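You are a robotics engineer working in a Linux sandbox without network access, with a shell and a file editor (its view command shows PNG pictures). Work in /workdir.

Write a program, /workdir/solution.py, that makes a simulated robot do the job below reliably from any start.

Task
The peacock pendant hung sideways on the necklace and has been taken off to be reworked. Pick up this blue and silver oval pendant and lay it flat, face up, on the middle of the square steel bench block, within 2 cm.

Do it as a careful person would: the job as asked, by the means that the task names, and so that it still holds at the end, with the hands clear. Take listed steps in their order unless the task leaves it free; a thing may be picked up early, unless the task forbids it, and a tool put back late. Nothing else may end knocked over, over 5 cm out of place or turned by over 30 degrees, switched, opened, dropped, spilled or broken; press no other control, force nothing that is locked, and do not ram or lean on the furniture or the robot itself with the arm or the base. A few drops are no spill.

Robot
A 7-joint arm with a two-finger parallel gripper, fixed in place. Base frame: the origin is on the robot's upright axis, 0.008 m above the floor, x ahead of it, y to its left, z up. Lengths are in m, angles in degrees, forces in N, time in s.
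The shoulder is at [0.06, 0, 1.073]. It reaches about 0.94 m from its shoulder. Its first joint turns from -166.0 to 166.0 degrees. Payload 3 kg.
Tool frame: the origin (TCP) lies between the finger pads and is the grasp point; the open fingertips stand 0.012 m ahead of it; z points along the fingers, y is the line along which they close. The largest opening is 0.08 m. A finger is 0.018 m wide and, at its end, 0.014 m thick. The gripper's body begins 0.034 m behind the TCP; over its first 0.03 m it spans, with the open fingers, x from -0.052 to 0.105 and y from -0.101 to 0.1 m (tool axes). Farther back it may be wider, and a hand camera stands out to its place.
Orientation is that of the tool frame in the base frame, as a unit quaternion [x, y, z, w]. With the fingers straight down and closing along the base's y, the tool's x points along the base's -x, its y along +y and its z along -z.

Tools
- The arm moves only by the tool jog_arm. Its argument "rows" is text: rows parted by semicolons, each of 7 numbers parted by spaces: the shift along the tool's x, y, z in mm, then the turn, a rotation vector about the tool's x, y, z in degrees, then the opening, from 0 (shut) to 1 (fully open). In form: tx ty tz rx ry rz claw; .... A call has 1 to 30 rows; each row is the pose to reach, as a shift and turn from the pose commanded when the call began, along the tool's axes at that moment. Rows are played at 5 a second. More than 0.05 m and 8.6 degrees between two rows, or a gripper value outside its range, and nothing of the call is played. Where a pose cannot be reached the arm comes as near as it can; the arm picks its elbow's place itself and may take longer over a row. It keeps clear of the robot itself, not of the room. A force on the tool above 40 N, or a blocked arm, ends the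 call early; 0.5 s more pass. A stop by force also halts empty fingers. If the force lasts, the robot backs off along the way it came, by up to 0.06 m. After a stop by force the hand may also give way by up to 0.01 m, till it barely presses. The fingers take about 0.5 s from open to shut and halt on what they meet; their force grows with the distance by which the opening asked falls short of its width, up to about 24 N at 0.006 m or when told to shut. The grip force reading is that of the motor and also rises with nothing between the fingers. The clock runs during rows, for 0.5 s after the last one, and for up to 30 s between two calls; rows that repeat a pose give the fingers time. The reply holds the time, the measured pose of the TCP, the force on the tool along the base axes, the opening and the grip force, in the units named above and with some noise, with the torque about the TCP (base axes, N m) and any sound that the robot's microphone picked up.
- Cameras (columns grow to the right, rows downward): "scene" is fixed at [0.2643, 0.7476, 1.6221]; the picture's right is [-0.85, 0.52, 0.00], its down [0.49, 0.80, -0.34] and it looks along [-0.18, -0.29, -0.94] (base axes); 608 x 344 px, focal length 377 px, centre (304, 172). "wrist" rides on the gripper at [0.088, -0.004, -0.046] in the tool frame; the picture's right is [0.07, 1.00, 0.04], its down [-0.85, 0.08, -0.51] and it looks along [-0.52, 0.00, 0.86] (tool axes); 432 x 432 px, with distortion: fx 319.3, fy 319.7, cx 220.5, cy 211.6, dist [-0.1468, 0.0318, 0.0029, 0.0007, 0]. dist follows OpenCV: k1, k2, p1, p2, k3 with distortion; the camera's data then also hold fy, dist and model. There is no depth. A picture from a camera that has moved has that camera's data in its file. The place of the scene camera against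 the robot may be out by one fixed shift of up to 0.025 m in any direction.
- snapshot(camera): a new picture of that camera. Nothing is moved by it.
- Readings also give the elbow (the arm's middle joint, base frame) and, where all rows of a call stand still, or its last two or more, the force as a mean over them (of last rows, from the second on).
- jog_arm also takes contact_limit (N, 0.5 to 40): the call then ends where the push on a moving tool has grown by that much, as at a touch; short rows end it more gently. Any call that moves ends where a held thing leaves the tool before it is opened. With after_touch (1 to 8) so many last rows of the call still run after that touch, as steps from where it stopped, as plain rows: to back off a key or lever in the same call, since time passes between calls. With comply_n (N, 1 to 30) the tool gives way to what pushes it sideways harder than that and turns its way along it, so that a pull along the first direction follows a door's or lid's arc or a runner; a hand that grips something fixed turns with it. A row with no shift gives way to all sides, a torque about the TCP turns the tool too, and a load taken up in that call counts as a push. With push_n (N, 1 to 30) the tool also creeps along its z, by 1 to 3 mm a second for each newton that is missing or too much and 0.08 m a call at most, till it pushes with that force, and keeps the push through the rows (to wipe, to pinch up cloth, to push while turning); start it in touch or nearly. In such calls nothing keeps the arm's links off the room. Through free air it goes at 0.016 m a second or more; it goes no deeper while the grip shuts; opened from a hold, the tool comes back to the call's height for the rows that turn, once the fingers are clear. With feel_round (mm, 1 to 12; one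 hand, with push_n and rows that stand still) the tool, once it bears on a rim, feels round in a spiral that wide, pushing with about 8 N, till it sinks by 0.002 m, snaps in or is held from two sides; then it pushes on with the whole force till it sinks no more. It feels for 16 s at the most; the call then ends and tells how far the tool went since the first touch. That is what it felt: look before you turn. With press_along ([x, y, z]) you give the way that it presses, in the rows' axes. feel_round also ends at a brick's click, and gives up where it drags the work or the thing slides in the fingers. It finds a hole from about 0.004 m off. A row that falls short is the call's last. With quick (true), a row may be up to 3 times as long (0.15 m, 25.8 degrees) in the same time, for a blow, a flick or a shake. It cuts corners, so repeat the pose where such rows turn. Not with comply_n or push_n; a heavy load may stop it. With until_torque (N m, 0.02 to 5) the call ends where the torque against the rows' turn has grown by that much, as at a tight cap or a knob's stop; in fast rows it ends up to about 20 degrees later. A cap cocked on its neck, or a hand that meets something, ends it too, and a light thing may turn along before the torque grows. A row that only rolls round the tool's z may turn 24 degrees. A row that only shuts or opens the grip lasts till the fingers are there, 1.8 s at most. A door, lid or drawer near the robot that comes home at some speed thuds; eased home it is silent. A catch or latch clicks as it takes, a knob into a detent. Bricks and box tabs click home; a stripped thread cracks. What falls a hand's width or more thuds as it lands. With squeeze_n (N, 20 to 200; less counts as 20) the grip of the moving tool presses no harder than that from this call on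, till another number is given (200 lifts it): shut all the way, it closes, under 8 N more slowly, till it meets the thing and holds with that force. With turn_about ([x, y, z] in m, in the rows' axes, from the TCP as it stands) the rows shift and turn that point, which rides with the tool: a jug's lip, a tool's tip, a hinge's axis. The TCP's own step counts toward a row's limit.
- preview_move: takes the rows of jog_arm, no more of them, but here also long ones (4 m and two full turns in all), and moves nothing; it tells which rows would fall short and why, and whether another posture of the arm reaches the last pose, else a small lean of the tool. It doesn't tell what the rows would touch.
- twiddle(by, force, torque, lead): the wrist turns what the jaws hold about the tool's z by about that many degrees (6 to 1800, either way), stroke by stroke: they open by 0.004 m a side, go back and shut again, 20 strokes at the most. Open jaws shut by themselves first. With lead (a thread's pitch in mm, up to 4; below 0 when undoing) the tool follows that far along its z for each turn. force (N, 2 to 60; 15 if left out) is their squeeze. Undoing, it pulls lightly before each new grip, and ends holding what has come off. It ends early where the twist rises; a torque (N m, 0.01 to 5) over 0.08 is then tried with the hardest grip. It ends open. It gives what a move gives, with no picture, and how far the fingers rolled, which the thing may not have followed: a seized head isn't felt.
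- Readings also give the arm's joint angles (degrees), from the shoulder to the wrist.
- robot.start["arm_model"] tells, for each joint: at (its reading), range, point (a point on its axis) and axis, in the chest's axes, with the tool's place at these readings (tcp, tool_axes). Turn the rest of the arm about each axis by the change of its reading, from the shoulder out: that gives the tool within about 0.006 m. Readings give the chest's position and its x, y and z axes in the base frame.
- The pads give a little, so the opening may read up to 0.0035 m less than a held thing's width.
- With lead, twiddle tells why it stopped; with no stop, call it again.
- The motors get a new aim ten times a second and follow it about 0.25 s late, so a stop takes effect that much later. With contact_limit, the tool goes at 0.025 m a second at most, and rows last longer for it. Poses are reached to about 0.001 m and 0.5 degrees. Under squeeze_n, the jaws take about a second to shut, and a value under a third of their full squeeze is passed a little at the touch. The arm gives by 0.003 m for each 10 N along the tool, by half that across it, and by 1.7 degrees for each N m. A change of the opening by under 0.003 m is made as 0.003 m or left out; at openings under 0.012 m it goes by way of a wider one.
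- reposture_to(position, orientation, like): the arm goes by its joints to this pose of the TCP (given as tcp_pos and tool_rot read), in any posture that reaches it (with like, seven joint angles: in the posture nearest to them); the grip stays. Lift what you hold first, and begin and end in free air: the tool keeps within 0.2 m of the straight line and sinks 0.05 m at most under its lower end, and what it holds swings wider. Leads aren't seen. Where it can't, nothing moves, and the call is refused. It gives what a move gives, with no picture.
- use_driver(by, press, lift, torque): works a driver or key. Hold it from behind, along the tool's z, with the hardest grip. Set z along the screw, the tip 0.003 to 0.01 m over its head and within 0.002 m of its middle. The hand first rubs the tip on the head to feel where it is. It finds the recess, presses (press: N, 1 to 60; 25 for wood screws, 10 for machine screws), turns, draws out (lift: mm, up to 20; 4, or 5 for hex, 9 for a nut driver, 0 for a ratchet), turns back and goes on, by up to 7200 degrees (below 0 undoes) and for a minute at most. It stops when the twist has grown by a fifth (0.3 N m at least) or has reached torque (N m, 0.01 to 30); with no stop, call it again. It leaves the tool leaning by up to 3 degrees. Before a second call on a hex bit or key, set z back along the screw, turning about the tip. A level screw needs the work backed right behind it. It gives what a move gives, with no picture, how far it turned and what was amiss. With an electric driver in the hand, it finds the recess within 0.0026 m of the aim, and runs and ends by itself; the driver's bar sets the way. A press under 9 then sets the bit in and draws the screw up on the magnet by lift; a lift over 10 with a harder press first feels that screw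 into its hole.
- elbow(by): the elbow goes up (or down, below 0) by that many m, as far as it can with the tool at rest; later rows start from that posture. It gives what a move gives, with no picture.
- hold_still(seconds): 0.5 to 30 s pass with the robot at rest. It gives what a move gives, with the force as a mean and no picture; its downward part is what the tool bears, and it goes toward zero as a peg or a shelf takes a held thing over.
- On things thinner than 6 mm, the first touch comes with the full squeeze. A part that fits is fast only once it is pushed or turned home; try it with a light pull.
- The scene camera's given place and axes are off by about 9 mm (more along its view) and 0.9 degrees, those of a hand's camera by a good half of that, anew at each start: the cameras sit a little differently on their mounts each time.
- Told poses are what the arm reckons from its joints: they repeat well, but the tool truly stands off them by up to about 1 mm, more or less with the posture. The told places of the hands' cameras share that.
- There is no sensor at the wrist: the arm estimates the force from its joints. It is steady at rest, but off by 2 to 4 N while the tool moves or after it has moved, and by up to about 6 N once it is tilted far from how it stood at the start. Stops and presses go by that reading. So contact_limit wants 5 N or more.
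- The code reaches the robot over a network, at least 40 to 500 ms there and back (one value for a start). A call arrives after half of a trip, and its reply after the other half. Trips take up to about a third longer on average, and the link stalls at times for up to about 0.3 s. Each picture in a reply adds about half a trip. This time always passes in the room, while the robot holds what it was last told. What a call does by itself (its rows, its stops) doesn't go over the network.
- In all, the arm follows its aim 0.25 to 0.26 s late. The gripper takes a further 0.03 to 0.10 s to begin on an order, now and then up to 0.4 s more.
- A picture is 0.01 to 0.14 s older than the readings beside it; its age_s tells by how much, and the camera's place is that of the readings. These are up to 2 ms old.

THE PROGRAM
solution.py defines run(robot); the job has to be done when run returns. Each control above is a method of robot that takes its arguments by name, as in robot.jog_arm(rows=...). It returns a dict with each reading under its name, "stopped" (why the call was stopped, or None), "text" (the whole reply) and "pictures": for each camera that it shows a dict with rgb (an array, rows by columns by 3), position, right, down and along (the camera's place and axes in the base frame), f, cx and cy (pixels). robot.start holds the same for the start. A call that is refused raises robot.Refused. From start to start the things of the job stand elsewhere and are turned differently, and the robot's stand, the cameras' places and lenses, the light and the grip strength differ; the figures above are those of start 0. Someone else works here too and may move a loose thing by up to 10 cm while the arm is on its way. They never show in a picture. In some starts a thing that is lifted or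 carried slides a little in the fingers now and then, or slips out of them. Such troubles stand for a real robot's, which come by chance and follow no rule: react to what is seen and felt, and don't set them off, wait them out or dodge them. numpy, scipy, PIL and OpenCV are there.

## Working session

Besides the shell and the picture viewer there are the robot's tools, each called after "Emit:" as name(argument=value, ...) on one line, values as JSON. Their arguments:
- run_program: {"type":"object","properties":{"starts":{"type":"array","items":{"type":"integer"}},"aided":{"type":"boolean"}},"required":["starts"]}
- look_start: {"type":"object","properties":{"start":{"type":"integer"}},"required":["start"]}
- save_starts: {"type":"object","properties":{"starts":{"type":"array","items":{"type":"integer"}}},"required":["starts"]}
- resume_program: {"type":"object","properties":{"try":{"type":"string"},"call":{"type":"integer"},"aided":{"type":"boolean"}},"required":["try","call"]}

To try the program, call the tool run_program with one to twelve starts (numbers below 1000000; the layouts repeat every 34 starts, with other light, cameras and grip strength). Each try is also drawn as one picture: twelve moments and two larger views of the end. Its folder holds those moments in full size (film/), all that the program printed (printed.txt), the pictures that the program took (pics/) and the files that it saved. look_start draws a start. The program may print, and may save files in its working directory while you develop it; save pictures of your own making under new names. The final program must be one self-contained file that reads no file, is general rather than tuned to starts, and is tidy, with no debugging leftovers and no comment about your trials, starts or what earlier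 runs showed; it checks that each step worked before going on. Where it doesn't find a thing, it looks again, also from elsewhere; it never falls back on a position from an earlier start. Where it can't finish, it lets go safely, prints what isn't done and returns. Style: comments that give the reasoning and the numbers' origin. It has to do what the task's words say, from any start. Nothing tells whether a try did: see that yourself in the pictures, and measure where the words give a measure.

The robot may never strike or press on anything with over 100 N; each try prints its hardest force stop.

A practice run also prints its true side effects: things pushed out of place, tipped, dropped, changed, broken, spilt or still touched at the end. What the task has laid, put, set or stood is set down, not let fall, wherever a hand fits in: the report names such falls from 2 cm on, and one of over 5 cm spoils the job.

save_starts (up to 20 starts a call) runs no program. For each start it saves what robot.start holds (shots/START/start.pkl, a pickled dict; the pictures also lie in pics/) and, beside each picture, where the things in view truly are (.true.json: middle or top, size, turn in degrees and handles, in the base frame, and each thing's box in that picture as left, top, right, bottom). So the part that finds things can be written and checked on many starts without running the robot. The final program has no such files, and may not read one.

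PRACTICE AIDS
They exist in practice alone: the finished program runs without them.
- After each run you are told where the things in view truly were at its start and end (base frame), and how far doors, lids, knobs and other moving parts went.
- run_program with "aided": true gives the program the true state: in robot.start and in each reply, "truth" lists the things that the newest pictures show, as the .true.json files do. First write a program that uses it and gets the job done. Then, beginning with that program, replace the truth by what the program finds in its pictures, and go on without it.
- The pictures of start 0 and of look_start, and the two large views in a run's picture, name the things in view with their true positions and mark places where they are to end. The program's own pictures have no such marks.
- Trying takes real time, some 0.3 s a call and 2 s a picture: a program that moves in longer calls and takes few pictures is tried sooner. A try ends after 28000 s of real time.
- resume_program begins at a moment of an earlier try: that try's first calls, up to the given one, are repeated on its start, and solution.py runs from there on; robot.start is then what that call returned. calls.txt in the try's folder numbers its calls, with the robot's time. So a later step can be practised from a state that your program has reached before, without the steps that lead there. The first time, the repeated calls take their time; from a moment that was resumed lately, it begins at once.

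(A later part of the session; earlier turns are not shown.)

View /tmp/last.png

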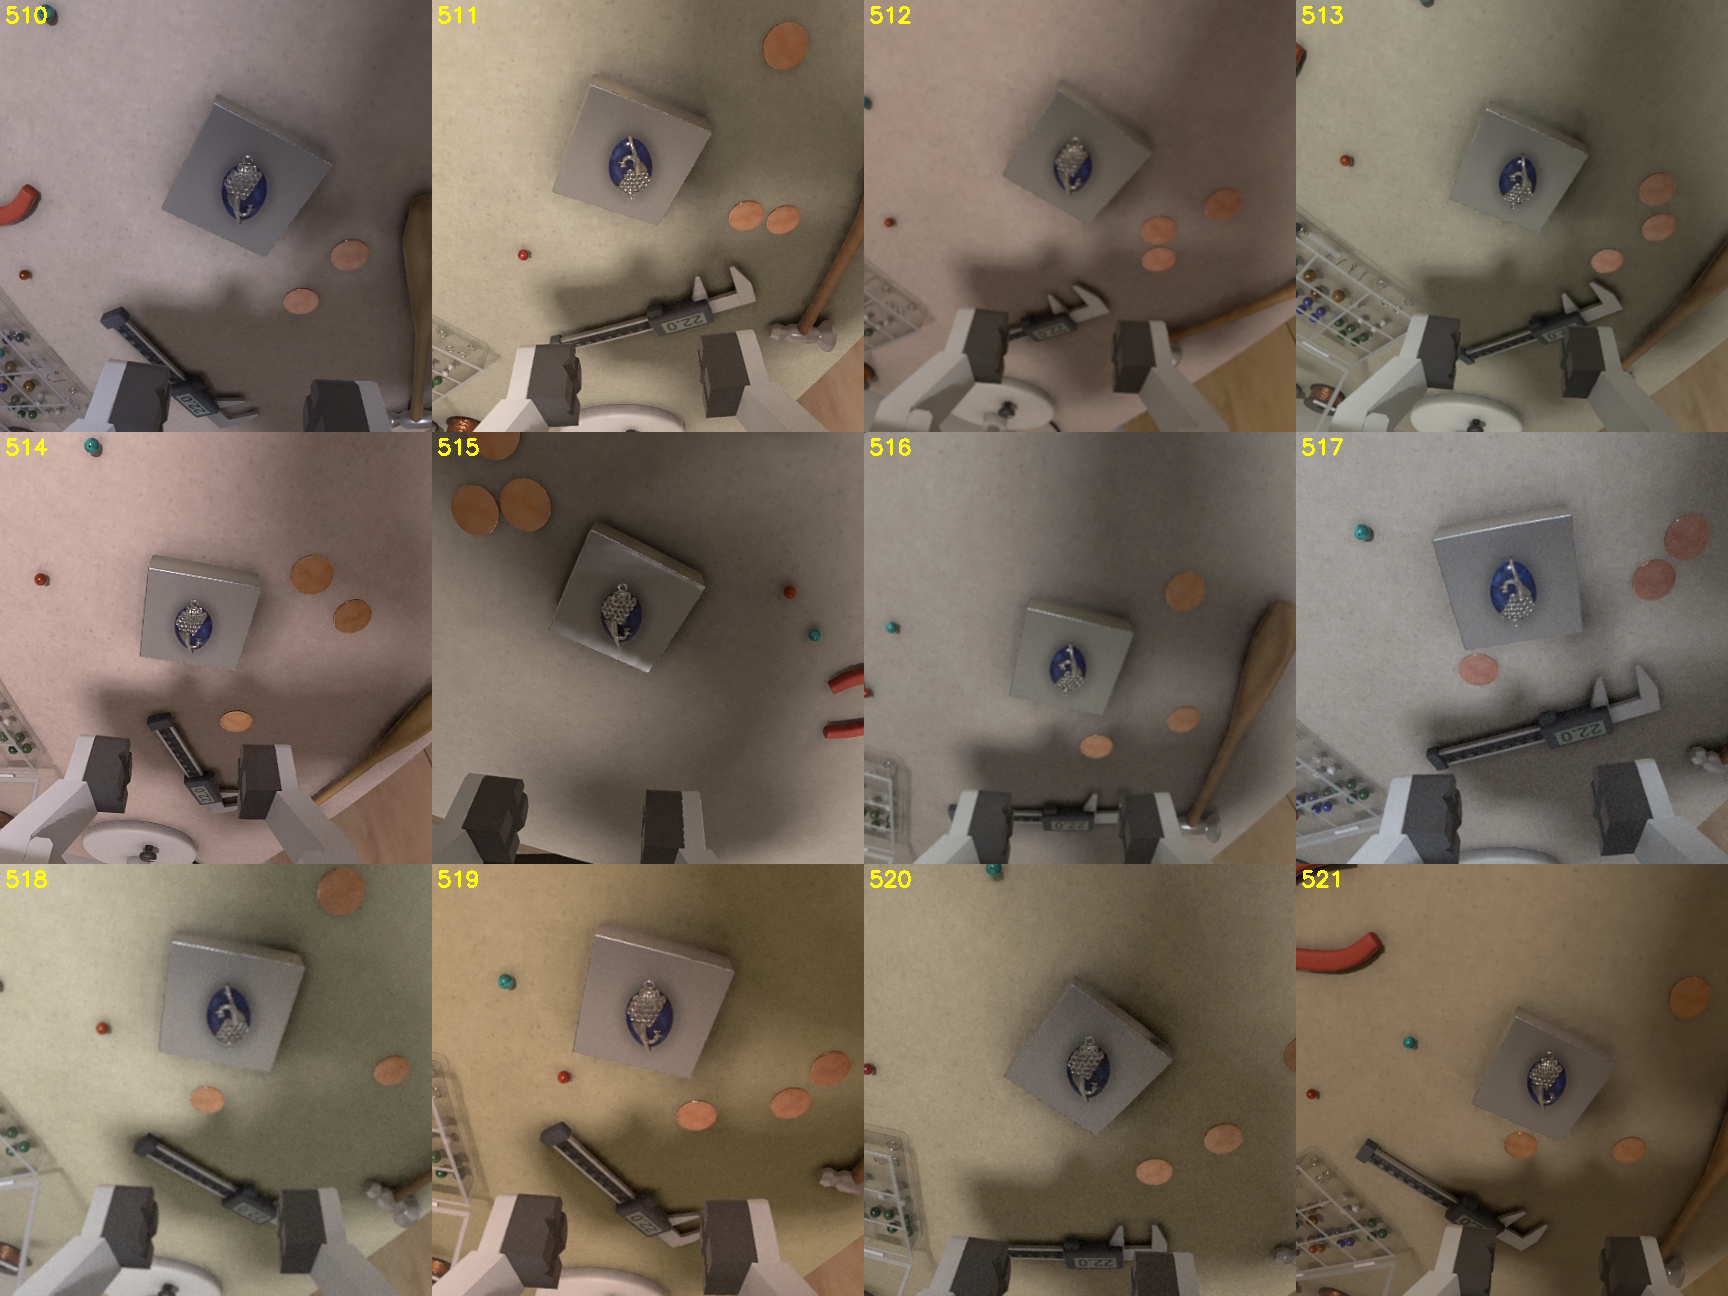

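View /tmp/seq.png

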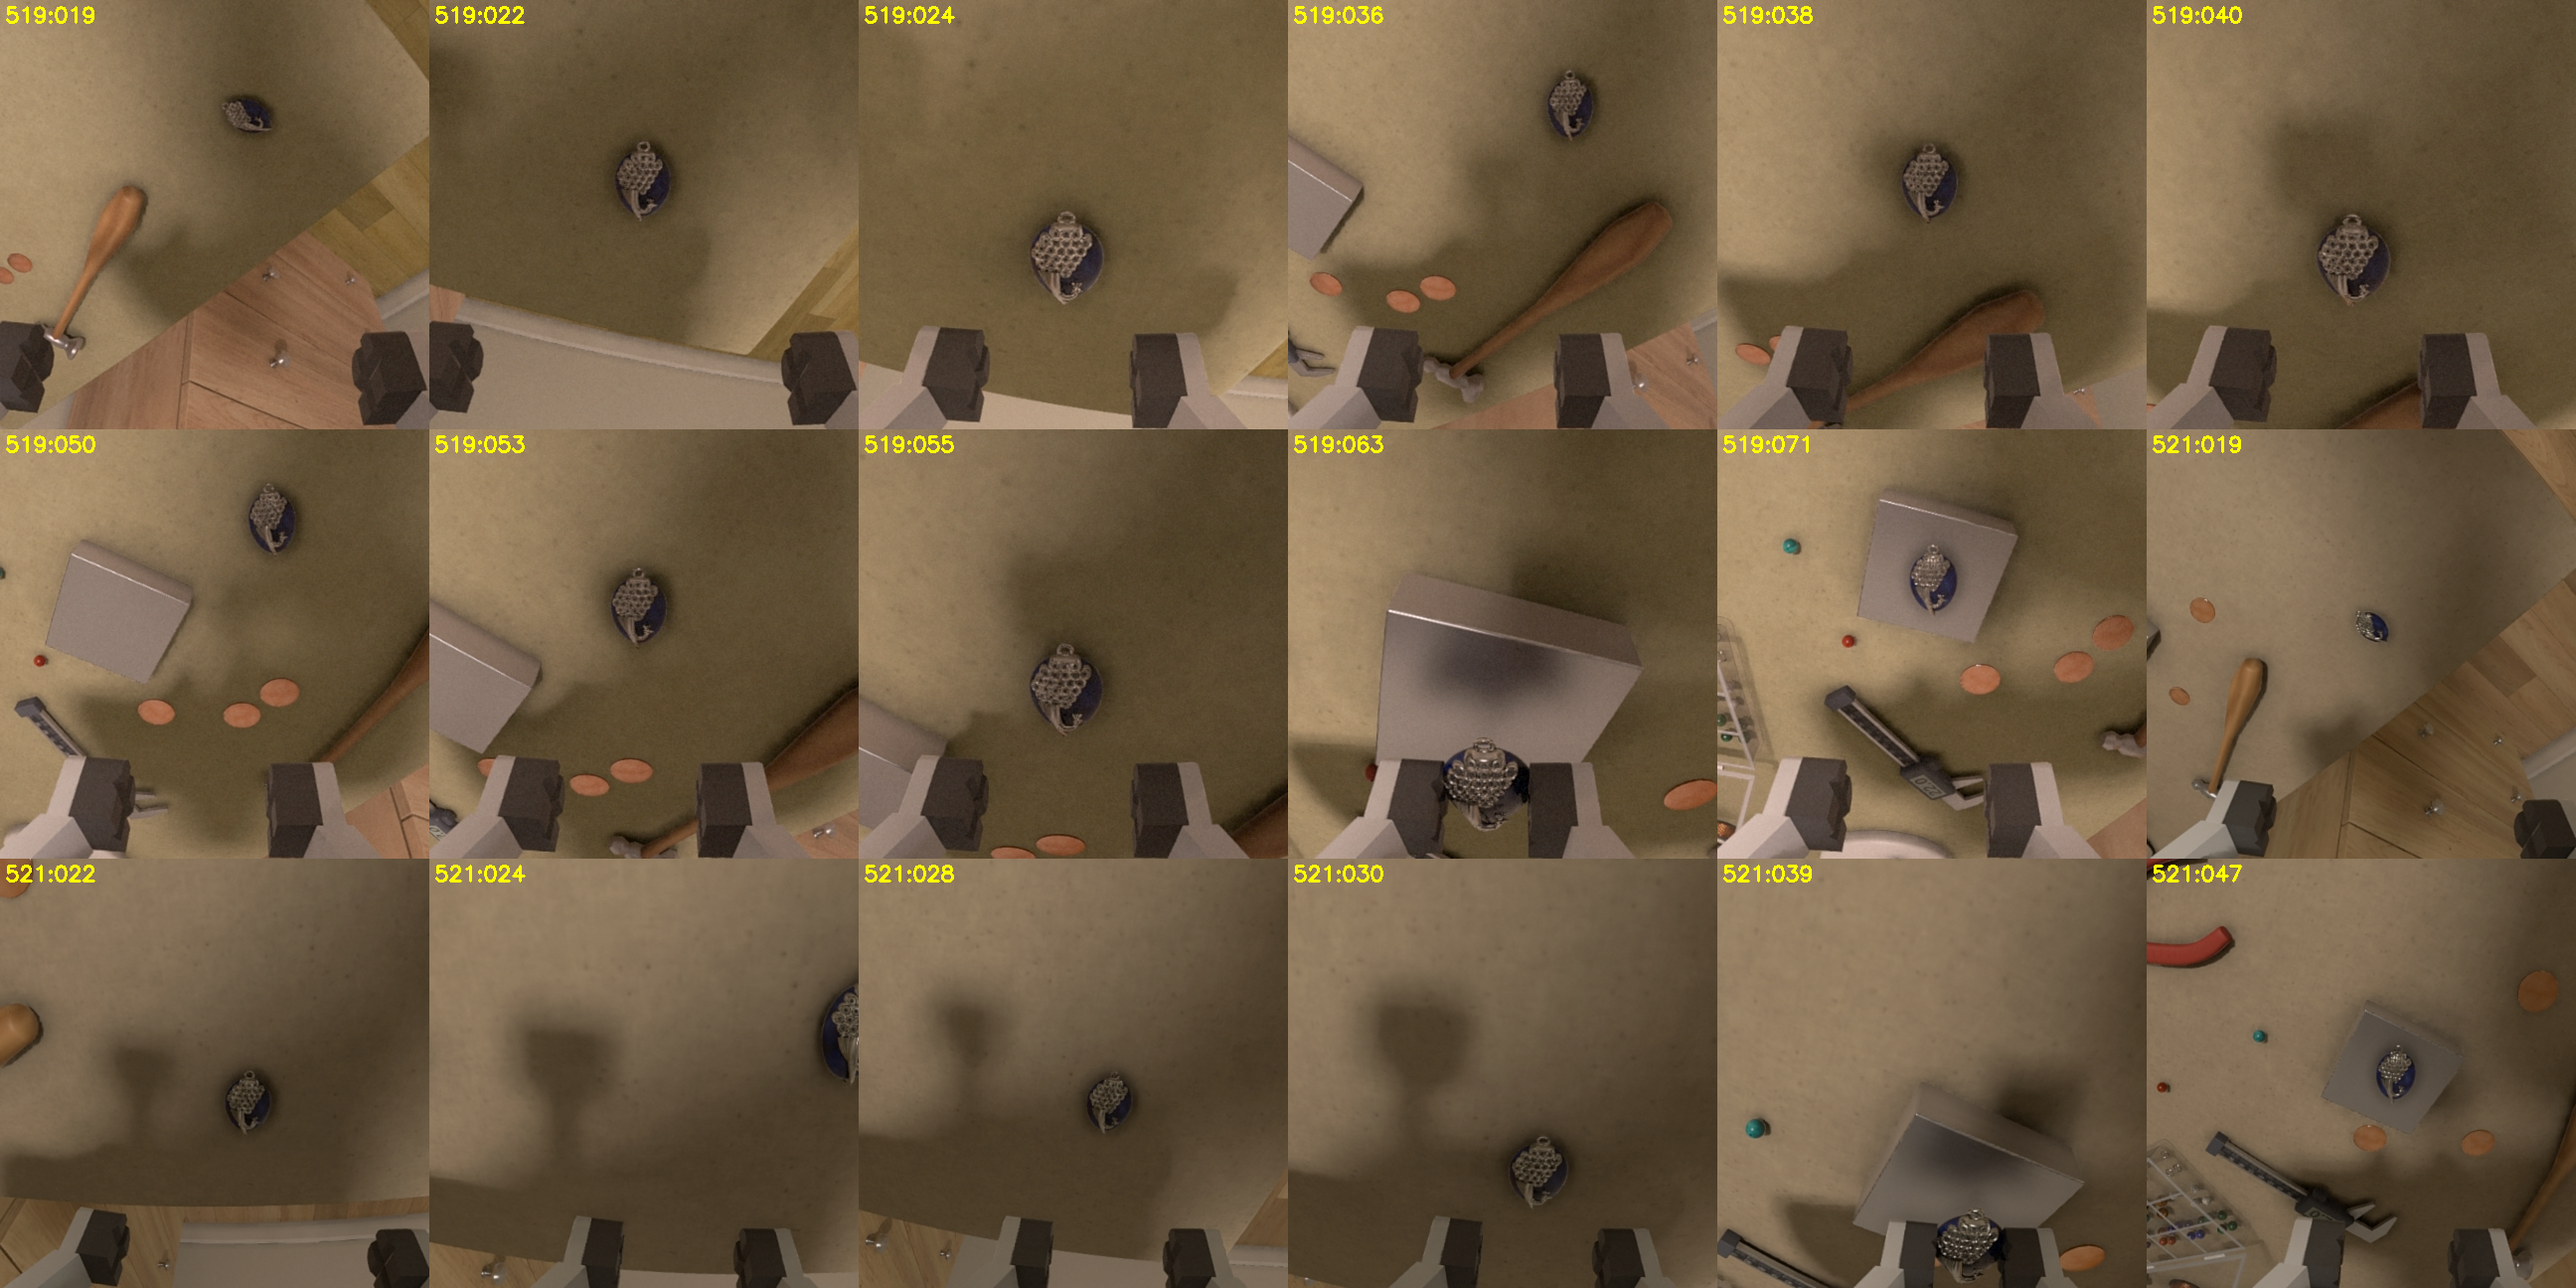

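Emit:
run_program(starts=[522,523,524,525,526,527,528,529,530,531,532])

```text
start 522: the program ran to its end; ended at 69 s after 39 calls; force stops 0; side effects: none; picture: runs/064_start522/film.png
truly, at the start (base frame, m): peacock pendant middle [0.268, 0.39, 0.759], turned -30.0 degrees; bench block face top [0.301, 0.674, 0.772], turned -60.0 degrees; steel bench block middle [0.301, 0.674, 0.762], turned -54.0 degrees; turquoise bead middle [0.355, 0.605, 0.757], turned -40.0 degrees; copper disc middle [0.27, 0.748, 0.754], turned -100.0 degrees; copper disc middle [0.273, 0.775, 0.754], turned -60.0 degrees
truly, at the end (base frame, m): peacock pendant middle [0.301, 0.675, 0.778], turned -21.0 degrees; bench block face top [0.302, 0.674, 0.772], turned -60.0 degrees; turquoise bead middle [0.355, 0.605, 0.757], turned -40.0 degrees; steel bench block middle [0.302, 0.674, 0.762], turned -54.0 degrees; carnelian bead middle [0.434, 0.617, 0.757], turned -15.0 degrees; copper disc middle [0.27, 0.748, 0.754], turned -100.0 degrees; flat-nose pliers handle middle [0.447, 0.595, 0.757], turned to -0.0 degrees (shut 17.0, open 0.0); copper disc middle [0.273, 0.775, 0.754], turned -60.0 degrees; flat-nose pliers middle [0.482, 0.588, 0.757], turned 66.0 degrees; copper disc middle [0.304, 0.786, 0.754], turned -60.0 degrees; digital caliper middle [0.361, 0.78, 0.757], turned -82.0 degrees; caliper slide middle [0.37, 0.81, 0.759], slid to 0.022 (shut 0.0, open 0.1); chasing hammer middle [0.228, 0.803, 0.765], turned 78.0 degrees; stone bead link middle [0.525, 0.764, 0.761], turned -92.0 degrees; stone bead link middle [0.54, 0.76, 0.761], turned -117.0 degrees; turquoise bead middle [0.56, 0.74, 0.762], turned 86.0 degrees
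truly, parts that move: flat-nose pliers handle turns from 17 (shut) to 0 (open) degrees: -0 at the start, -0 to -0 on the way, -0 at the end; caliper slide slides from 0 (shut) to 100 (open) mm: 22 at the start, 22 to 22 on the way, 22 at the end
Done: the pendant lies face up on the middle of the bench block.

start 523: the program ran to its end; ended at 55 s after 38 calls; force stops 0; side effects: none; picture: runs/064_start523/film.png
truly, at the start (base frame, m): peacock pendant middle [0.294, 0.568, 0.768], turned -170.0 degrees; bench block face top [0.365, 0.701, 0.782], turned -40.0 degrees
truly, at the end (base frame, m): peacock pendant middle [0.365, 0.7, 0.787], turned 156.0 degrees; bench block face top [0.365, 0.701, 0.782], turned -40.0 degrees; flat-nose pliers handle middle [0.429, 0.532, 0.767], turned to -0.0 degrees (shut 17.0, open 0.0); steel bench block middle [0.365, 0.701, 0.772], turned -34.0 degrees; turquoise bead middle [0.436, 0.64, 0.767], turned -32.0 degrees; flat-nose pliers middle [0.467, 0.534, 0.767], turned 80.0 degrees; copper disc middle [0.267, 0.732, 0.763], turned 6.0 degrees; copper disc middle [0.3, 0.76, 0.763], turned 1.0 degrees; carnelian bead middle [0.469, 0.717, 0.767], turned -49.0 degrees; copper disc middle [0.327, 0.784, 0.763], turned -91.0 degrees; digital caliper middle [0.43, 0.824, 0.767], turned -26.0 degrees; caliper slide middle [0.411, 0.848, 0.769], slid to 0.022 (shut 0.0, open 0.1); stone bead link middle [0.63, 0.681, 0.771], turned -78.0 degrees; stone bead link middle [0.646, 0.682, 0.771], turned -103.0 degrees; ear wire middle [0.635, 0.744, 0.767], turned -80.0 degrees; turquoise bead middle [0.668, 0.698, 0.772], turned 6.0 degrees
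truly, parts that move: flat-nose pliers handle turns from 17 (shut) to 0 (open) degrees: -0 at the start, -0 to -0 on the way, -0 at the end; caliper slide slides from 0 (shut) to 100 (open) mm: 22 at the start, 22 to 22 on the way, 22 at the end; chain-nose pliers handle turns from 17 (shut) to 0 (open) degrees: -0 at the start, -0 to -0 on the way, -0 at the end
Done: the pendant lies face up on the middle of the bench block.

start 524: the program ran to its end; ended at 81 s after 56 calls; force stops 0; side effects: none; picture: runs/064_start524/film.png
truly, at the start (base frame, m): peacock pendant middle [0.467, 0.278, 0.764], turned 169.0 degrees; bench block face top [0.432, 0.612, 0.777], turned -56.0 degrees
truly, at the end (base frame, m): peacock pendant middle [0.431, 0.612, 0.783], turned 148.0 degrees; bench block face top [0.432, 0.612, 0.777], turned -56.0 degrees; steel bench block middle [0.432, 0.612, 0.768], turned -50.0 degrees; copper disc middle [0.41, 0.67, 0.759], turned -7.0 degrees; turquoise bead middle [0.531, 0.559, 0.762], turned 38.0 degrees; copper disc middle [0.373, 0.688, 0.759], turned -80.0 degrees; carnelian bead middle [0.537, 0.601, 0.762], turned -32.0 degrees; copper disc middle [0.47, 0.673, 0.759], turned -104.0 degrees; flat-nose pliers middle [0.599, 0.444, 0.763], turned -26.0 degrees; flat-nose pliers handle middle [0.608, 0.482, 0.763], turned to -0.0 degrees (shut 17.0, open 0.0); digital caliper middle [0.5, 0.761, 0.763], turned -96.0 degrees; stone bead link middle [0.641, 0.642, 0.766], turned -79.0 degrees; caliper slide middle [0.515, 0.787, 0.765], slid to 0.022 (shut 0.0, open 0.1); stone bead link middle [0.657, 0.643, 0.766], turned -104.0 degrees; chasing hammer middle [0.336, 0.789, 0.771],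 turned 35.0 degrees; turquoise bead middle [0.681, 0.627, 0.767], turned 99.0 degrees
truly, parts that move: flat-nose pliers handle turns from 17 (shut) to 0 (open) degrees: -0 at the start, -0 to -0 on the way, -0 at the end; chain-nose pliers handle turns from 17 (shut) to 0 (open) degrees: -0 at the start, -0 to -0 on the way, -0 at the end; caliper slide slides from 0 (shut) to 100 (open) mm: 22 at the start, 22 to 22 on the way, 22 at the end; bead box lid turns from 0 (shut) to 105 (open) degrees: 92.5 at the start, 92.5 to 92.5 on the way, 92.5 at the end
Done: the pendant lies face up on the middle of the bench block.

start 525: the program ran to its end; ended at 53 s after 34 calls; force stops 0; side effects: none; picture: runs/064_start525/film.png
truly, at the start (base frame, m): peacock pendant middle [0.18, 0.553, 0.773], turned 39.0 degrees; bench block face top [0.376, 0.667, 0.786], turned -48.0 degrees; copper disc middle [0.287, 0.647, 0.768], turned -26.0 degrees; steel bench block middle [0.376, 0.667, 0.777], turned -42.0 degrees
truly, at the end (base frame, m): peacock pendant middle [0.376, 0.666, 0.792], turned -25.0 degrees; bench block face top [0.376, 0.667, 0.786], turned -48.0 degrees; turquoise bead middle [0.423, 0.52, 0.771], turned 41.0 degrees; copper disc middle [0.287, 0.647, 0.768], turned -26.0 degrees; steel bench block middle [0.376, 0.667, 0.777], turned -42.0 degrees; flat-nose pliers handle middle [0.511, 0.572, 0.772], turned to -0.0 degrees (shut 17.0, open 0.0); carnelian bead middle [0.437, 0.702, 0.771], turned -18.0 degrees; copper disc middle [0.414, 0.729, 0.768], turned -88.0 degrees; flat-nose pliers middle [0.547, 0.567, 0.772], turned 69.0 degrees; copper disc middle [0.335, 0.77, 0.768], turned -89.0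 degrees; digital caliper middle [0.429, 0.818, 0.772], turned -92.0 degrees; stone bead link middle [0.61, 0.659, 0.775], turned -57.0 degrees; caliper slide middle [0.443, 0.846, 0.774], slid to 0.022 (shut 0.0, open 0.1); stone bead link middle [0.624, 0.665, 0.775], turned -82.0 degrees; chasing hammer middle [0.277, 0.809, 0.78], turned 60.0 degrees; chain-nose pliers handle middle [0.617, 0.398, 0.772], turned to -0.0 degrees (shut 17.0, open 0.0)
truly, parts that move: flat-nose pliers handle turns from 17 (shut) to 0 (open) degrees: -0 at the start, -0 to -0 on the way, -0 at the end; caliper slide slides from 0 (shut) to 100 (open) mm: 22 at the start, 22 to 22 on the way, 22 at the end; chain-nose pliers handle turns from 17 (shut) to 0 (open) degrees: -0 at the start, -0 to -0 on the way, -0 at the end; bead box catch turns from 0 (shut) to 30 (open) degrees: -0 at the start, -0 to -0 on the way, -0 at the end; bead box lid turns from 0 (shut) to 105 (open) degrees: 94.7 at the start, 94.7 to 94.7 on the way, 94.7 at the end; white task lamp switch turns from 0 (shut) to 60 (open) degrees: 60 at the start, 60 to 60 on the way, 60 at the end
Done: the pendant lies face up on the middle of the bench block.

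start 526: the program ran to its end; ended at 54 s after 34 calls; force stops 0; side effects: none; picture: runs/064_start526/film.png
truly, at the start (base frame, m): peacock pendant middle [0.394, 0.417, 0.769], turned -180.0 degrees; bench block face top [0.266, 0.711, 0.782], turned -47.0 degrees; chain-nose pliers middle [0.562, 0.487, 0.768], turned -50.0 degrees; round pendant blank middle [0.721, 0.321, 0.764], turned -39.0 degrees; stone bead link middle [0.675, 0.415, 0.767], turned 141.0 degrees; stone bead link middle [0.698, 0.395, 0.767], turned -39.0 degrees; stone bead link middle [0.652, 0.459, 0.767], turned 98.0 degrees; wire-wrapped silk bead middle [0.674, 0.447, 0.768], turned -77.0 degrees; chain-nose pliers handle middle [0.585, 0.518, 0.768], turned to -0.0 degrees (shut 17.0, open 0.0)
truly, at the end (base frame, m): peacock pendant middle [0.266, 0.71, 0.788], turned 164.0 degrees; bench block face top [0.266, 0.711, 0.782], turned -47.0 degrees; steel bench block middle [0.266, 0.711, 0.773], turned -41.0 degrees; flat-nose pliers handle middle [0.359, 0.633, 0.768], turned to -0.0 degrees (shut 17.0, open 0.0); flat-nose pliers middle [0.387, 0.608, 0.768], turned 36.0 degrees; turquoise bead middle [0.335, 0.698, 0.767], turned -22.0 degrees; copper disc middle [0.299, 0.776, 0.764], turned -67.0 degrees; carnelian bead middle [0.415, 0.69, 0.767], turned 4.0 degrees; copper disc middle [0.175, 0.796, 0.764], turned 3.0 degrees; copper disc middle [0.182, 0.831, 0.764], turned -37.0 degrees; howlite bead middle [0.452, 0.766, 0.771], turned -5.0 degrees; howlite bead middle [0.452, 0.784, 0.771], turned 136.0 degrees; caliper slide middle [0.313, 0.873, 0.77], slid to 0.022 (shut 0.0, open 0.1); howlite bead middle [0.469, 0.78,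 0.771], turned 42.0 degrees; howlite bead middle [0.482, 0.763, 0.771], turned 89.0 degrees; jasper bead middle [0.452, 0.805, 0.772], turned -5.0 degrees
truly, parts that move: chain-nose pliers handle turns from 17 (shut) to 0 (open) degrees: -0 at the start, -0 to -0 on the way, -0 at the end; flat-nose pliers handle turns from 17 (shut) to 0 (open) degrees: -0 at the start, -0 to -0 on the way, -0 at the end; bead box catch turns from 0 (shut) to 30 (open) degrees: -0 at the start, -0 to -0 on the way, -0 at the end; bead box lid turns from 0 (shut) to 105 (open) degrees: 93.4 at the start, 93.4 to 93.4 on the way, 93.4 at the end; caliper slide slides from 0 (shut) to 100 (open) mm: 22 at the start, 22 to 22 on the way, 22 at the end; white task lamp switch turns from 0 (shut) to 60 (open) degrees: 60 at the start, 60 to 60 on the way, 60 at the end
Done: the pendant lies face up on the middle of the bench block.

start 527: the program ran to its end; ended at 91 s after 55 calls; force stops 0; side effects: none; picture: runs/064_start527/film.png
truly, at the start (base frame, m): peacock pendant middle [0.191, 0.363, 0.767], turned -70.0 degrees; bench block face top [0.291, 0.693, 0.781], turned -59.0 degrees
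truly, at the end (base frame, m): peacock pendant middle [0.292, 0.694, 0.786], turned -20.0 degrees; bench block face top [0.291, 0.693, 0.781], turned -59.0 degrees; steel bench block middle [0.291, 0.693, 0.771], turned -53.0 degrees; turquoise bead middle [0.365, 0.644, 0.765], turned 11.0 degrees; flat-nose pliers middle [0.402, 0.518, 0.766], turned -6.0 degrees; flat-nose pliers handle middle [0.398, 0.555, 0.766], turned to -0.0 degrees (shut 17.0, open 0.0); carnelian bead middle [0.407, 0.634, 0.765], turned -17.0 degrees; copper disc middle [0.147, 0.726, 0.762], turned -57.0 degrees; copper disc middle [0.18, 0.746, 0.762], turned -89.0 degrees; copper disc middle [0.289, 0.777, 0.762], turned -21.0 degrees; digital caliper middle [0.363, 0.82, 0.766], turned -43.0 degrees; caliper slide middle [0.351, 0.848, 0.768], slid to 0.022 (shut 0.0, open 0.1); ear wire middle [0.523, 0.716, 0.766], turned -60.0 degrees; chasing hammer middle [0.116, 0.845, 0.774], turned 33.0 degrees; tiger eye bead middle [0.552, 0.731, 0.771], turned -21.0 degrees; bead organiser box middle [0.572, 0.697, 0.775], turned -68.0 degrees
truly, parts that move: flat-nose pliers handle turns from 17 (shut) to 0 (open) degrees: -0 at the start, -0 to -0 on the way, -0 at the end; caliper slide slides from 0 (shut) to 100 (open) mm: 22 at the start, 22 to 22 on the way, 22 at the end; chain-nose pliers handle turns from 17 (shut) to 0 (open) degrees: -0 at the start, -0 to -0 on the way, -0 at the end
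Done: the pendant lies face up on the middle of the bench block.

start 528: the program ran to its end; ended at 57 s after 34 calls; force stops 0; side effects: none; picture: runs/064_start528/film.png
truly, at the start (base frame, m): peacock pendant middle [0.301, 0.417, 0.758], turned -54.0 degrees; bench block face top [0.311, 0.696, 0.771], turned -21.0 degrees; chain-nose pliers middle [0.589, 0.411, 0.757], turned -20.0 degrees; chain-nose pliers handle middle [0.594, 0.447, 0.757], turned to -0.0 degrees (shut 17.0, open 0.0); round pendant blank middle [0.738, 0.283, 0.753], turned 139.0 degrees; stone bead link middle [0.695, 0.378, 0.757], turned 139.0 degrees; stone bead link middle [0.718, 0.358, 0.757], turned -41.0 degrees; wire-wrapped silk bead middle [0.695, 0.41, 0.758], turned -79.0 degrees; wire-wrapped silk bead middle [0.748, 0.353, 0.758], turned -42.0 degrees; stone bead link middle [0.775, 0.347, 0.757], turned -137.0 degrees; lobster clasp middle [0.742, 0.402, 0.754], turned 16.0 degrees; lobster clasp middle [0.737, 0.411, 0.754], turned -150.0 degrees; small clear bag middle [0.748, 0.418, 0.754]
truly, at the end (base frame, m): peacock pendant middle [0.31, 0.697, 0.777], turned -23.0 degrees; bench block face top [0.311, 0.696, 0.771], turned -21.0 degrees; turquoise bead middle [0.324, 0.587, 0.756], turned 51.0 degrees; steel bench block middle [0.311, 0.696, 0.762], turned -15.0 degrees; copper disc middle [0.189, 0.67, 0.753], turned -19.0 degrees; flat-nose pliers middle [0.457, 0.625, 0.757], turned -7.0 degrees; carnelian bead middle [0.382, 0.729, 0.756], turned -79.0 degrees; flat-nose pliers handle middle [0.453, 0.658, 0.757], turned to -0.0 degrees (shut 17.0, open 0.0); copper disc middle [0.33, 0.772, 0.753], turned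 -56.0 degrees; copper disc middle [0.222, 0.797, 0.753], turned -98.0 degrees; stone bead link middle [0.516, 0.74, 0.76], turned -62.0 degrees; digital caliper middle [0.346, 0.865, 0.757], turned -60.0 degrees; stone bead link middle [0.531, 0.745, 0.76], turned -87.0 degrees; turquoise bead middle [0.557, 0.737, 0.761], turned 116.0 degrees; caliper slide middle [0.343, 0.896, 0.759], slid to 0.022 (shut 0.0, open 0.1); chain-nose pliers middle [0.589, 0.411, 0.757], turned -20.0 degrees
truly, parts that move: chain-nose pliers handle turns from 17 (shut) to 0 (open) degrees: -0 at the start, -0 to -0 on the way, -0 at the end; flat-nose pliers handle turns from 17 (shut) to 0 (open) degrees: -0 at the start, -0 to -0 on the way, -0 at the end; bead box catch turns from 0 (shut) to 30 (open) degrees: -0 at the start, -0 to -0 on the way, -0 at the end; bead box lid turns from 0 (shut) to 105 (open) degrees: 92.7 at the start, 92.7 to 92.7 on the way, 92.7 at the end; caliper slide slides from 0 (shut) to 100 (open) mm: 22 at the start, 22 to 22 on the way, 22 at the end
Done: the pendant lies face up on the middle of the bench block.

start 529: the program ran to its end; ended at 55 s after 34 calls; force stops 0; side effects: none; picture: runs/064_start529/film.png
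truly, at the start (base frame, m): peacock pendant middle [0.1, 0.607, 0.76], turned 95.0 degrees; bench block face top [0.276, 0.702, 0.774], turned -52.0 degrees
truly, at the end (base frame, m): peacock pendant middle [0.275, 0.703, 0.779], turned 162.0 degrees; bench block face top [0.276, 0.702, 0.774], turned -52.0 degrees; steel bench block middle [0.276, 0.702, 0.764], turned -46.0 degrees; turquoise bead middle [0.378, 0.548, 0.759], turned 57.0 degrees; copper disc middle [0.187, 0.711, 0.755], turned -57.0 degrees; copper disc middle [0.205, 0.738, 0.755], turned 13.0 degrees; carnelian bead middle [0.393, 0.67, 0.759], turned -101.0 degrees; flat-nose pliers middle [0.477, 0.59, 0.759], turned -13.0 degrees; copper disc middle [0.263, 0.795, 0.755], turned -3.0 degrees; flat-nose pliers handle middle [0.478, 0.626, 0.759], turned to -0.0 degrees (shut 17.0, open 0.0); digital caliper middle [0.362, 0.821, 0.759], turned -58.0 degrees; caliper slide middle [0.357, 0.851, 0.761], slid to 0.022 (shut 0.0, open 0.1); chain-nose pliers middle [0.557, 0.461, 0.759], turned -57.0 degrees; stone bead link middle [0.52, 0.738, 0.763], turned -76.0 degrees; stone bead link middle [0.536, 0.739, 0.763], turned -101.0 degrees; chasing hammer middle [0.185, 0.887, 0.767], turned 33.0 degrees
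truly, parts that move: flat-nose pliers handle turns from 17 (shut) to 0 (open) degrees: -0 at the start, -0 to -0 on the way, -0 at the end; caliper slide slides from 0 (shut) to 100 (open) mm: 22 at the start, 22 to 22 on the way, 22 at the end; chain-nose pliers handle turns from 17 (shut) to 0 (open) degrees: -0 at the start, -0 to -0 on the way, -0 at the end; bead box lid turns from 0 (shut) to 105 (open) degrees: 92.5 at the start, 92.5 to 92.5 on the way, 92.5 at the end; white task lamp switch turns from 0 (shut) to 60 (open) degrees: 60 at the start, 60 to 60 on the way, 60 at the end
Done: the pendant lies face up on the middle of the bench block.

start 530: the program ran to its end; ended at 62 s after 38 calls; force stops 0; side effects: none; picture: runs/064_start530/film.png
truly, at the start (base frame, m): peacock pendant middle [0.137, 0.526, 0.762], turned -57.0 degrees; bench block face top [0.254, 0.708, 0.776], turned -34.0 degrees; turquoise bead middle [0.313, 0.595, 0.761], turned 54.0 degrees; copper disc middle [0.136, 0.751, 0.757], turned -71.0 degrees; steel bench block middle [0.254, 0.708, 0.766], turned -28.0 degrees; carnelian bead middle [0.316, 0.68, 0.761], turned -94.0 degrees; copper disc middle [0.171, 0.778, 0.757], turned -24.0 degrees; copper disc middle [0.195, 0.77, 0.757], turned -37.0 degrees; flat-nose pliers handle middle [0.401, 0.592, 0.761], turned to -0.0 degrees (shut 17.0, open 0.0); flat-nose pliers middle [0.432, 0.575, 0.761], turned 50.0 degrees
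truly, at the end (base frame, m): peacock pendant middle [0.253, 0.707, 0.781], turned -17.0 degrees; bench block face top [0.254, 0.708, 0.776], turned -34.0 degrees; turquoise bead middle [0.313, 0.595, 0.761], turned 54.0 degrees; steel bench block middle [0.254, 0.708, 0.766], turned -28.0 degrees; carnelian bead middle [0.316, 0.68, 0.761], turned -94.0 degrees; flat-nose pliers handle middle [0.401, 0.592, 0.761], turned to -0.0 degrees (shut 17.0, open 0.0); copper disc middle [0.136, 0.751, 0.757], turned -71.0 degrees; copper disc middle [0.195, 0.77, 0.757], turned -37.0 degrees; flat-nose pliers middle [0.432, 0.575, 0.761], turned 50.0 degrees; copper disc middle [0.171, 0.778, 0.757], turned -24.0 degrees; caliper slide middle [0.246, 0.822, 0.763], slid to 0.022 (shut 0.0, open 0.1); digital caliper middle [0.272, 0.806, 0.761], turned -8.0 degrees; chain-nose pliers middle [0.517, 0.486, 0.761], turned -46.0 degrees; ear wire middle [0.46, 0.768, 0.761], turned -30.0 degrees; ear wire middle [0.479, 0.756, 0.761], turned -44.0 degrees; chain-nose pliers handle middle [0.536, 0.514, 0.761], turned to -0.0 degrees (shut 17.0, open 0.0)
truly, parts that move: flat-nose pliers handle turns from 17 (shut) to 0 (open) degrees: -0 at the start, -0 to -0 on the way, -0 at the end; caliper slide slides from 0 (shut) to 100 (open) mm: 22 at the start, 22 to 22 on the way, 22 at the end; chain-nose pliers handle turns from 17 (shut) to 0 (open) degrees: -0 at the start, -0 to -0 on the way, -0 at the end
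Done: the pendant lies face up on the middle of the bench block.

start 531: the program ran to its end; ended at 60 s after 40 calls; force stops 0; side effects: none; picture: runs/064_start531/film.png
truly, at the start (base frame, m): peacock pendant middle [0.309, 0.616, 0.766], turned 67.0 degrees; bench block face top [0.386, 0.679, 0.78], turned -60.0 degrees; copper disc middle [0.276, 0.725, 0.761], turned -51.0 degrees
truly, at the end (base frame, m): peacock pendant middle [0.386, 0.678, 0.785], turned 152.0 degrees; bench block face top [0.386, 0.679, 0.78], turned -60.0 degrees; steel bench block middle [0.386, 0.679, 0.77], turned -54.0 degrees; copper disc middle [0.276, 0.725, 0.761], turned -51.0 degrees; copper disc middle [0.345, 0.736, 0.761], turned -47.0 degrees; copper disc middle [0.434, 0.728, 0.761], turned -37.0 degrees; caliper slide middle [0.362, 0.786, 0.767], slid to 0.022 (shut 0.0, open 0.1); flat-nose pliers handle middle [0.573, 0.563, 0.765], turned to -0.0 degrees (shut 17.0, open 0.0); flat-nose pliers middle [0.596, 0.536, 0.765], turned 28.0 degrees; digital caliper middle [0.393, 0.781, 0.765], turned 16.0 degrees; chain-nose pliers middle [0.62, 0.392, 0.765], turned -41.0 degrees; chain-nose pliers handle middle [0.638, 0.426, 0.766], turned to -0.0 degrees (shut 17.0, open 0.0); chasing hammer middle [0.245, 0.844, 0.773], turned 41.0 degrees; bead organiser box middle [0.676, 0.725, 0.774], turned -35.0 degrees
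truly, parts that move: flat-nose pliers handle turns from 17 (shut) to 0 (open) degrees: -0 at the start, -0 to -0 on the way, -0 at the end; caliper slide slides from 0 (shut) to 100 (open) mm: 22 at the start, 22 to 22 on the way, 22 at the end; chain-nose pliers handle turns from 17 (shut) to 0 (open) degrees: -0 at the start, -0 to -0 on the way, -0 at the end
Done: the pendant lies face up on the middle of the bench block.

start 532: the program ran to its end; ended at 119 s after 73 calls; force stops 0; side effects: none; picture: runs/064_start532/film.png
truly, at the start (base frame, m): peacock pendant middle [0.082, 0.564, 0.767], turned -40.0 degrees; bench block face top [0.362, 0.716, 0.78], turned -39.0 degrees; flat-nose pliers middle [0.479, 0.549, 0.765], turned 11.0 degrees; flat-nose pliers handle middle [0.465, 0.581, 0.766], turned to -0.0 degrees (shut 17.0, open 0.0); chain-nose pliers middle [0.631, 0.357, 0.766], turned -43.0 degrees; chain-nose pliers handle middle [0.65, 0.39, 0.766], turned to -0.0 degrees (shut 17.0, open 0.0); stone bead link middle [0.693, 0.445, 0.765], turned 146.0 degrees; steel bench block middle [0.362, 0.716, 0.771], turned -33.0 degrees; wire-wrapped silk bead middle [0.737, 0.398, 0.766], turned -82.0 degrees; stone bead link middle [0.735, 0.366, 0.765], turned 136.0 degrees; copper disc middle [0.258, 0.734, 0.762], turned -54.0 degrees; stone bead link middle [0.757, 0.345, 0.765], turned -44.0 degrees; copper disc middle [0.409, 0.763, 0.762], turned -5.0 degrees; digital caliper middle [0.39, 0.785, 0.766], turned -47.0 degrees
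truly, at the end (base frame, m): peacock pendant middle [0.359, 0.712, 0.786], turned -26.0 degrees; bench block face top [0.362, 0.716, 0.78], turned -39.0 degrees; turquoise bead middle [0.394, 0.623, 0.765], turned 3.0 degrees; flat-nose pliers middle [0.479, 0.549, 0.765], turned 11.0 degrees; steel bench block middle [0.362, 0.716, 0.771], turned -33.0 degrees; flat-nose pliers handle middle [0.465, 0.581, 0.766], turned to -0.0 degrees (shut 17.0, open 0.0); copper disc middle [0.258, 0.734, 0.762], turned -54.0 degrees; copper disc middle [0.261, 0.781, 0.762], turned -84.0 degrees; copper disc middle [0.409, 0.763, 0.762], turned -5.0 degrees; carnelian bead middle [0.51, 0.693, 0.765], turned -89.0 degrees; digital caliper middle [0.39, 0.785, 0.766], turned -47.0 degrees; caliper slide middle [0.38, 0.813, 0.768], slid to 0.022 (shut 0.0, open 0.1); chasing hammer middle [0.214, 0.855, 0.774], turned 29.0 degrees; stone bead link middle [0.617, 0.726, 0.769], turned -44.0 degrees; stone bead link middle [0.63, 0.736, 0.769], turned -69.0 degrees; tiger eye bead middle [0.629, 0.777, 0.771], turned 87.0 degrees
truly, parts that move: flat-nose pliers handle turns from 17 (shut) to 0 (open) degrees: -0 at the start, -0 to -0 on the way, -0 at the end; chain-nose pliers handle turns from 17 (shut) to 0 (open) degrees: -0 at the start, -0 to -0 on the way, -0 at the end; caliper slide slides from 0 (shut) to 100 (open) mm: 22 at the start, 22 to 22 on the way, 22 at the end
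Done: the pendant lies face up on the middle of the bench block.
```

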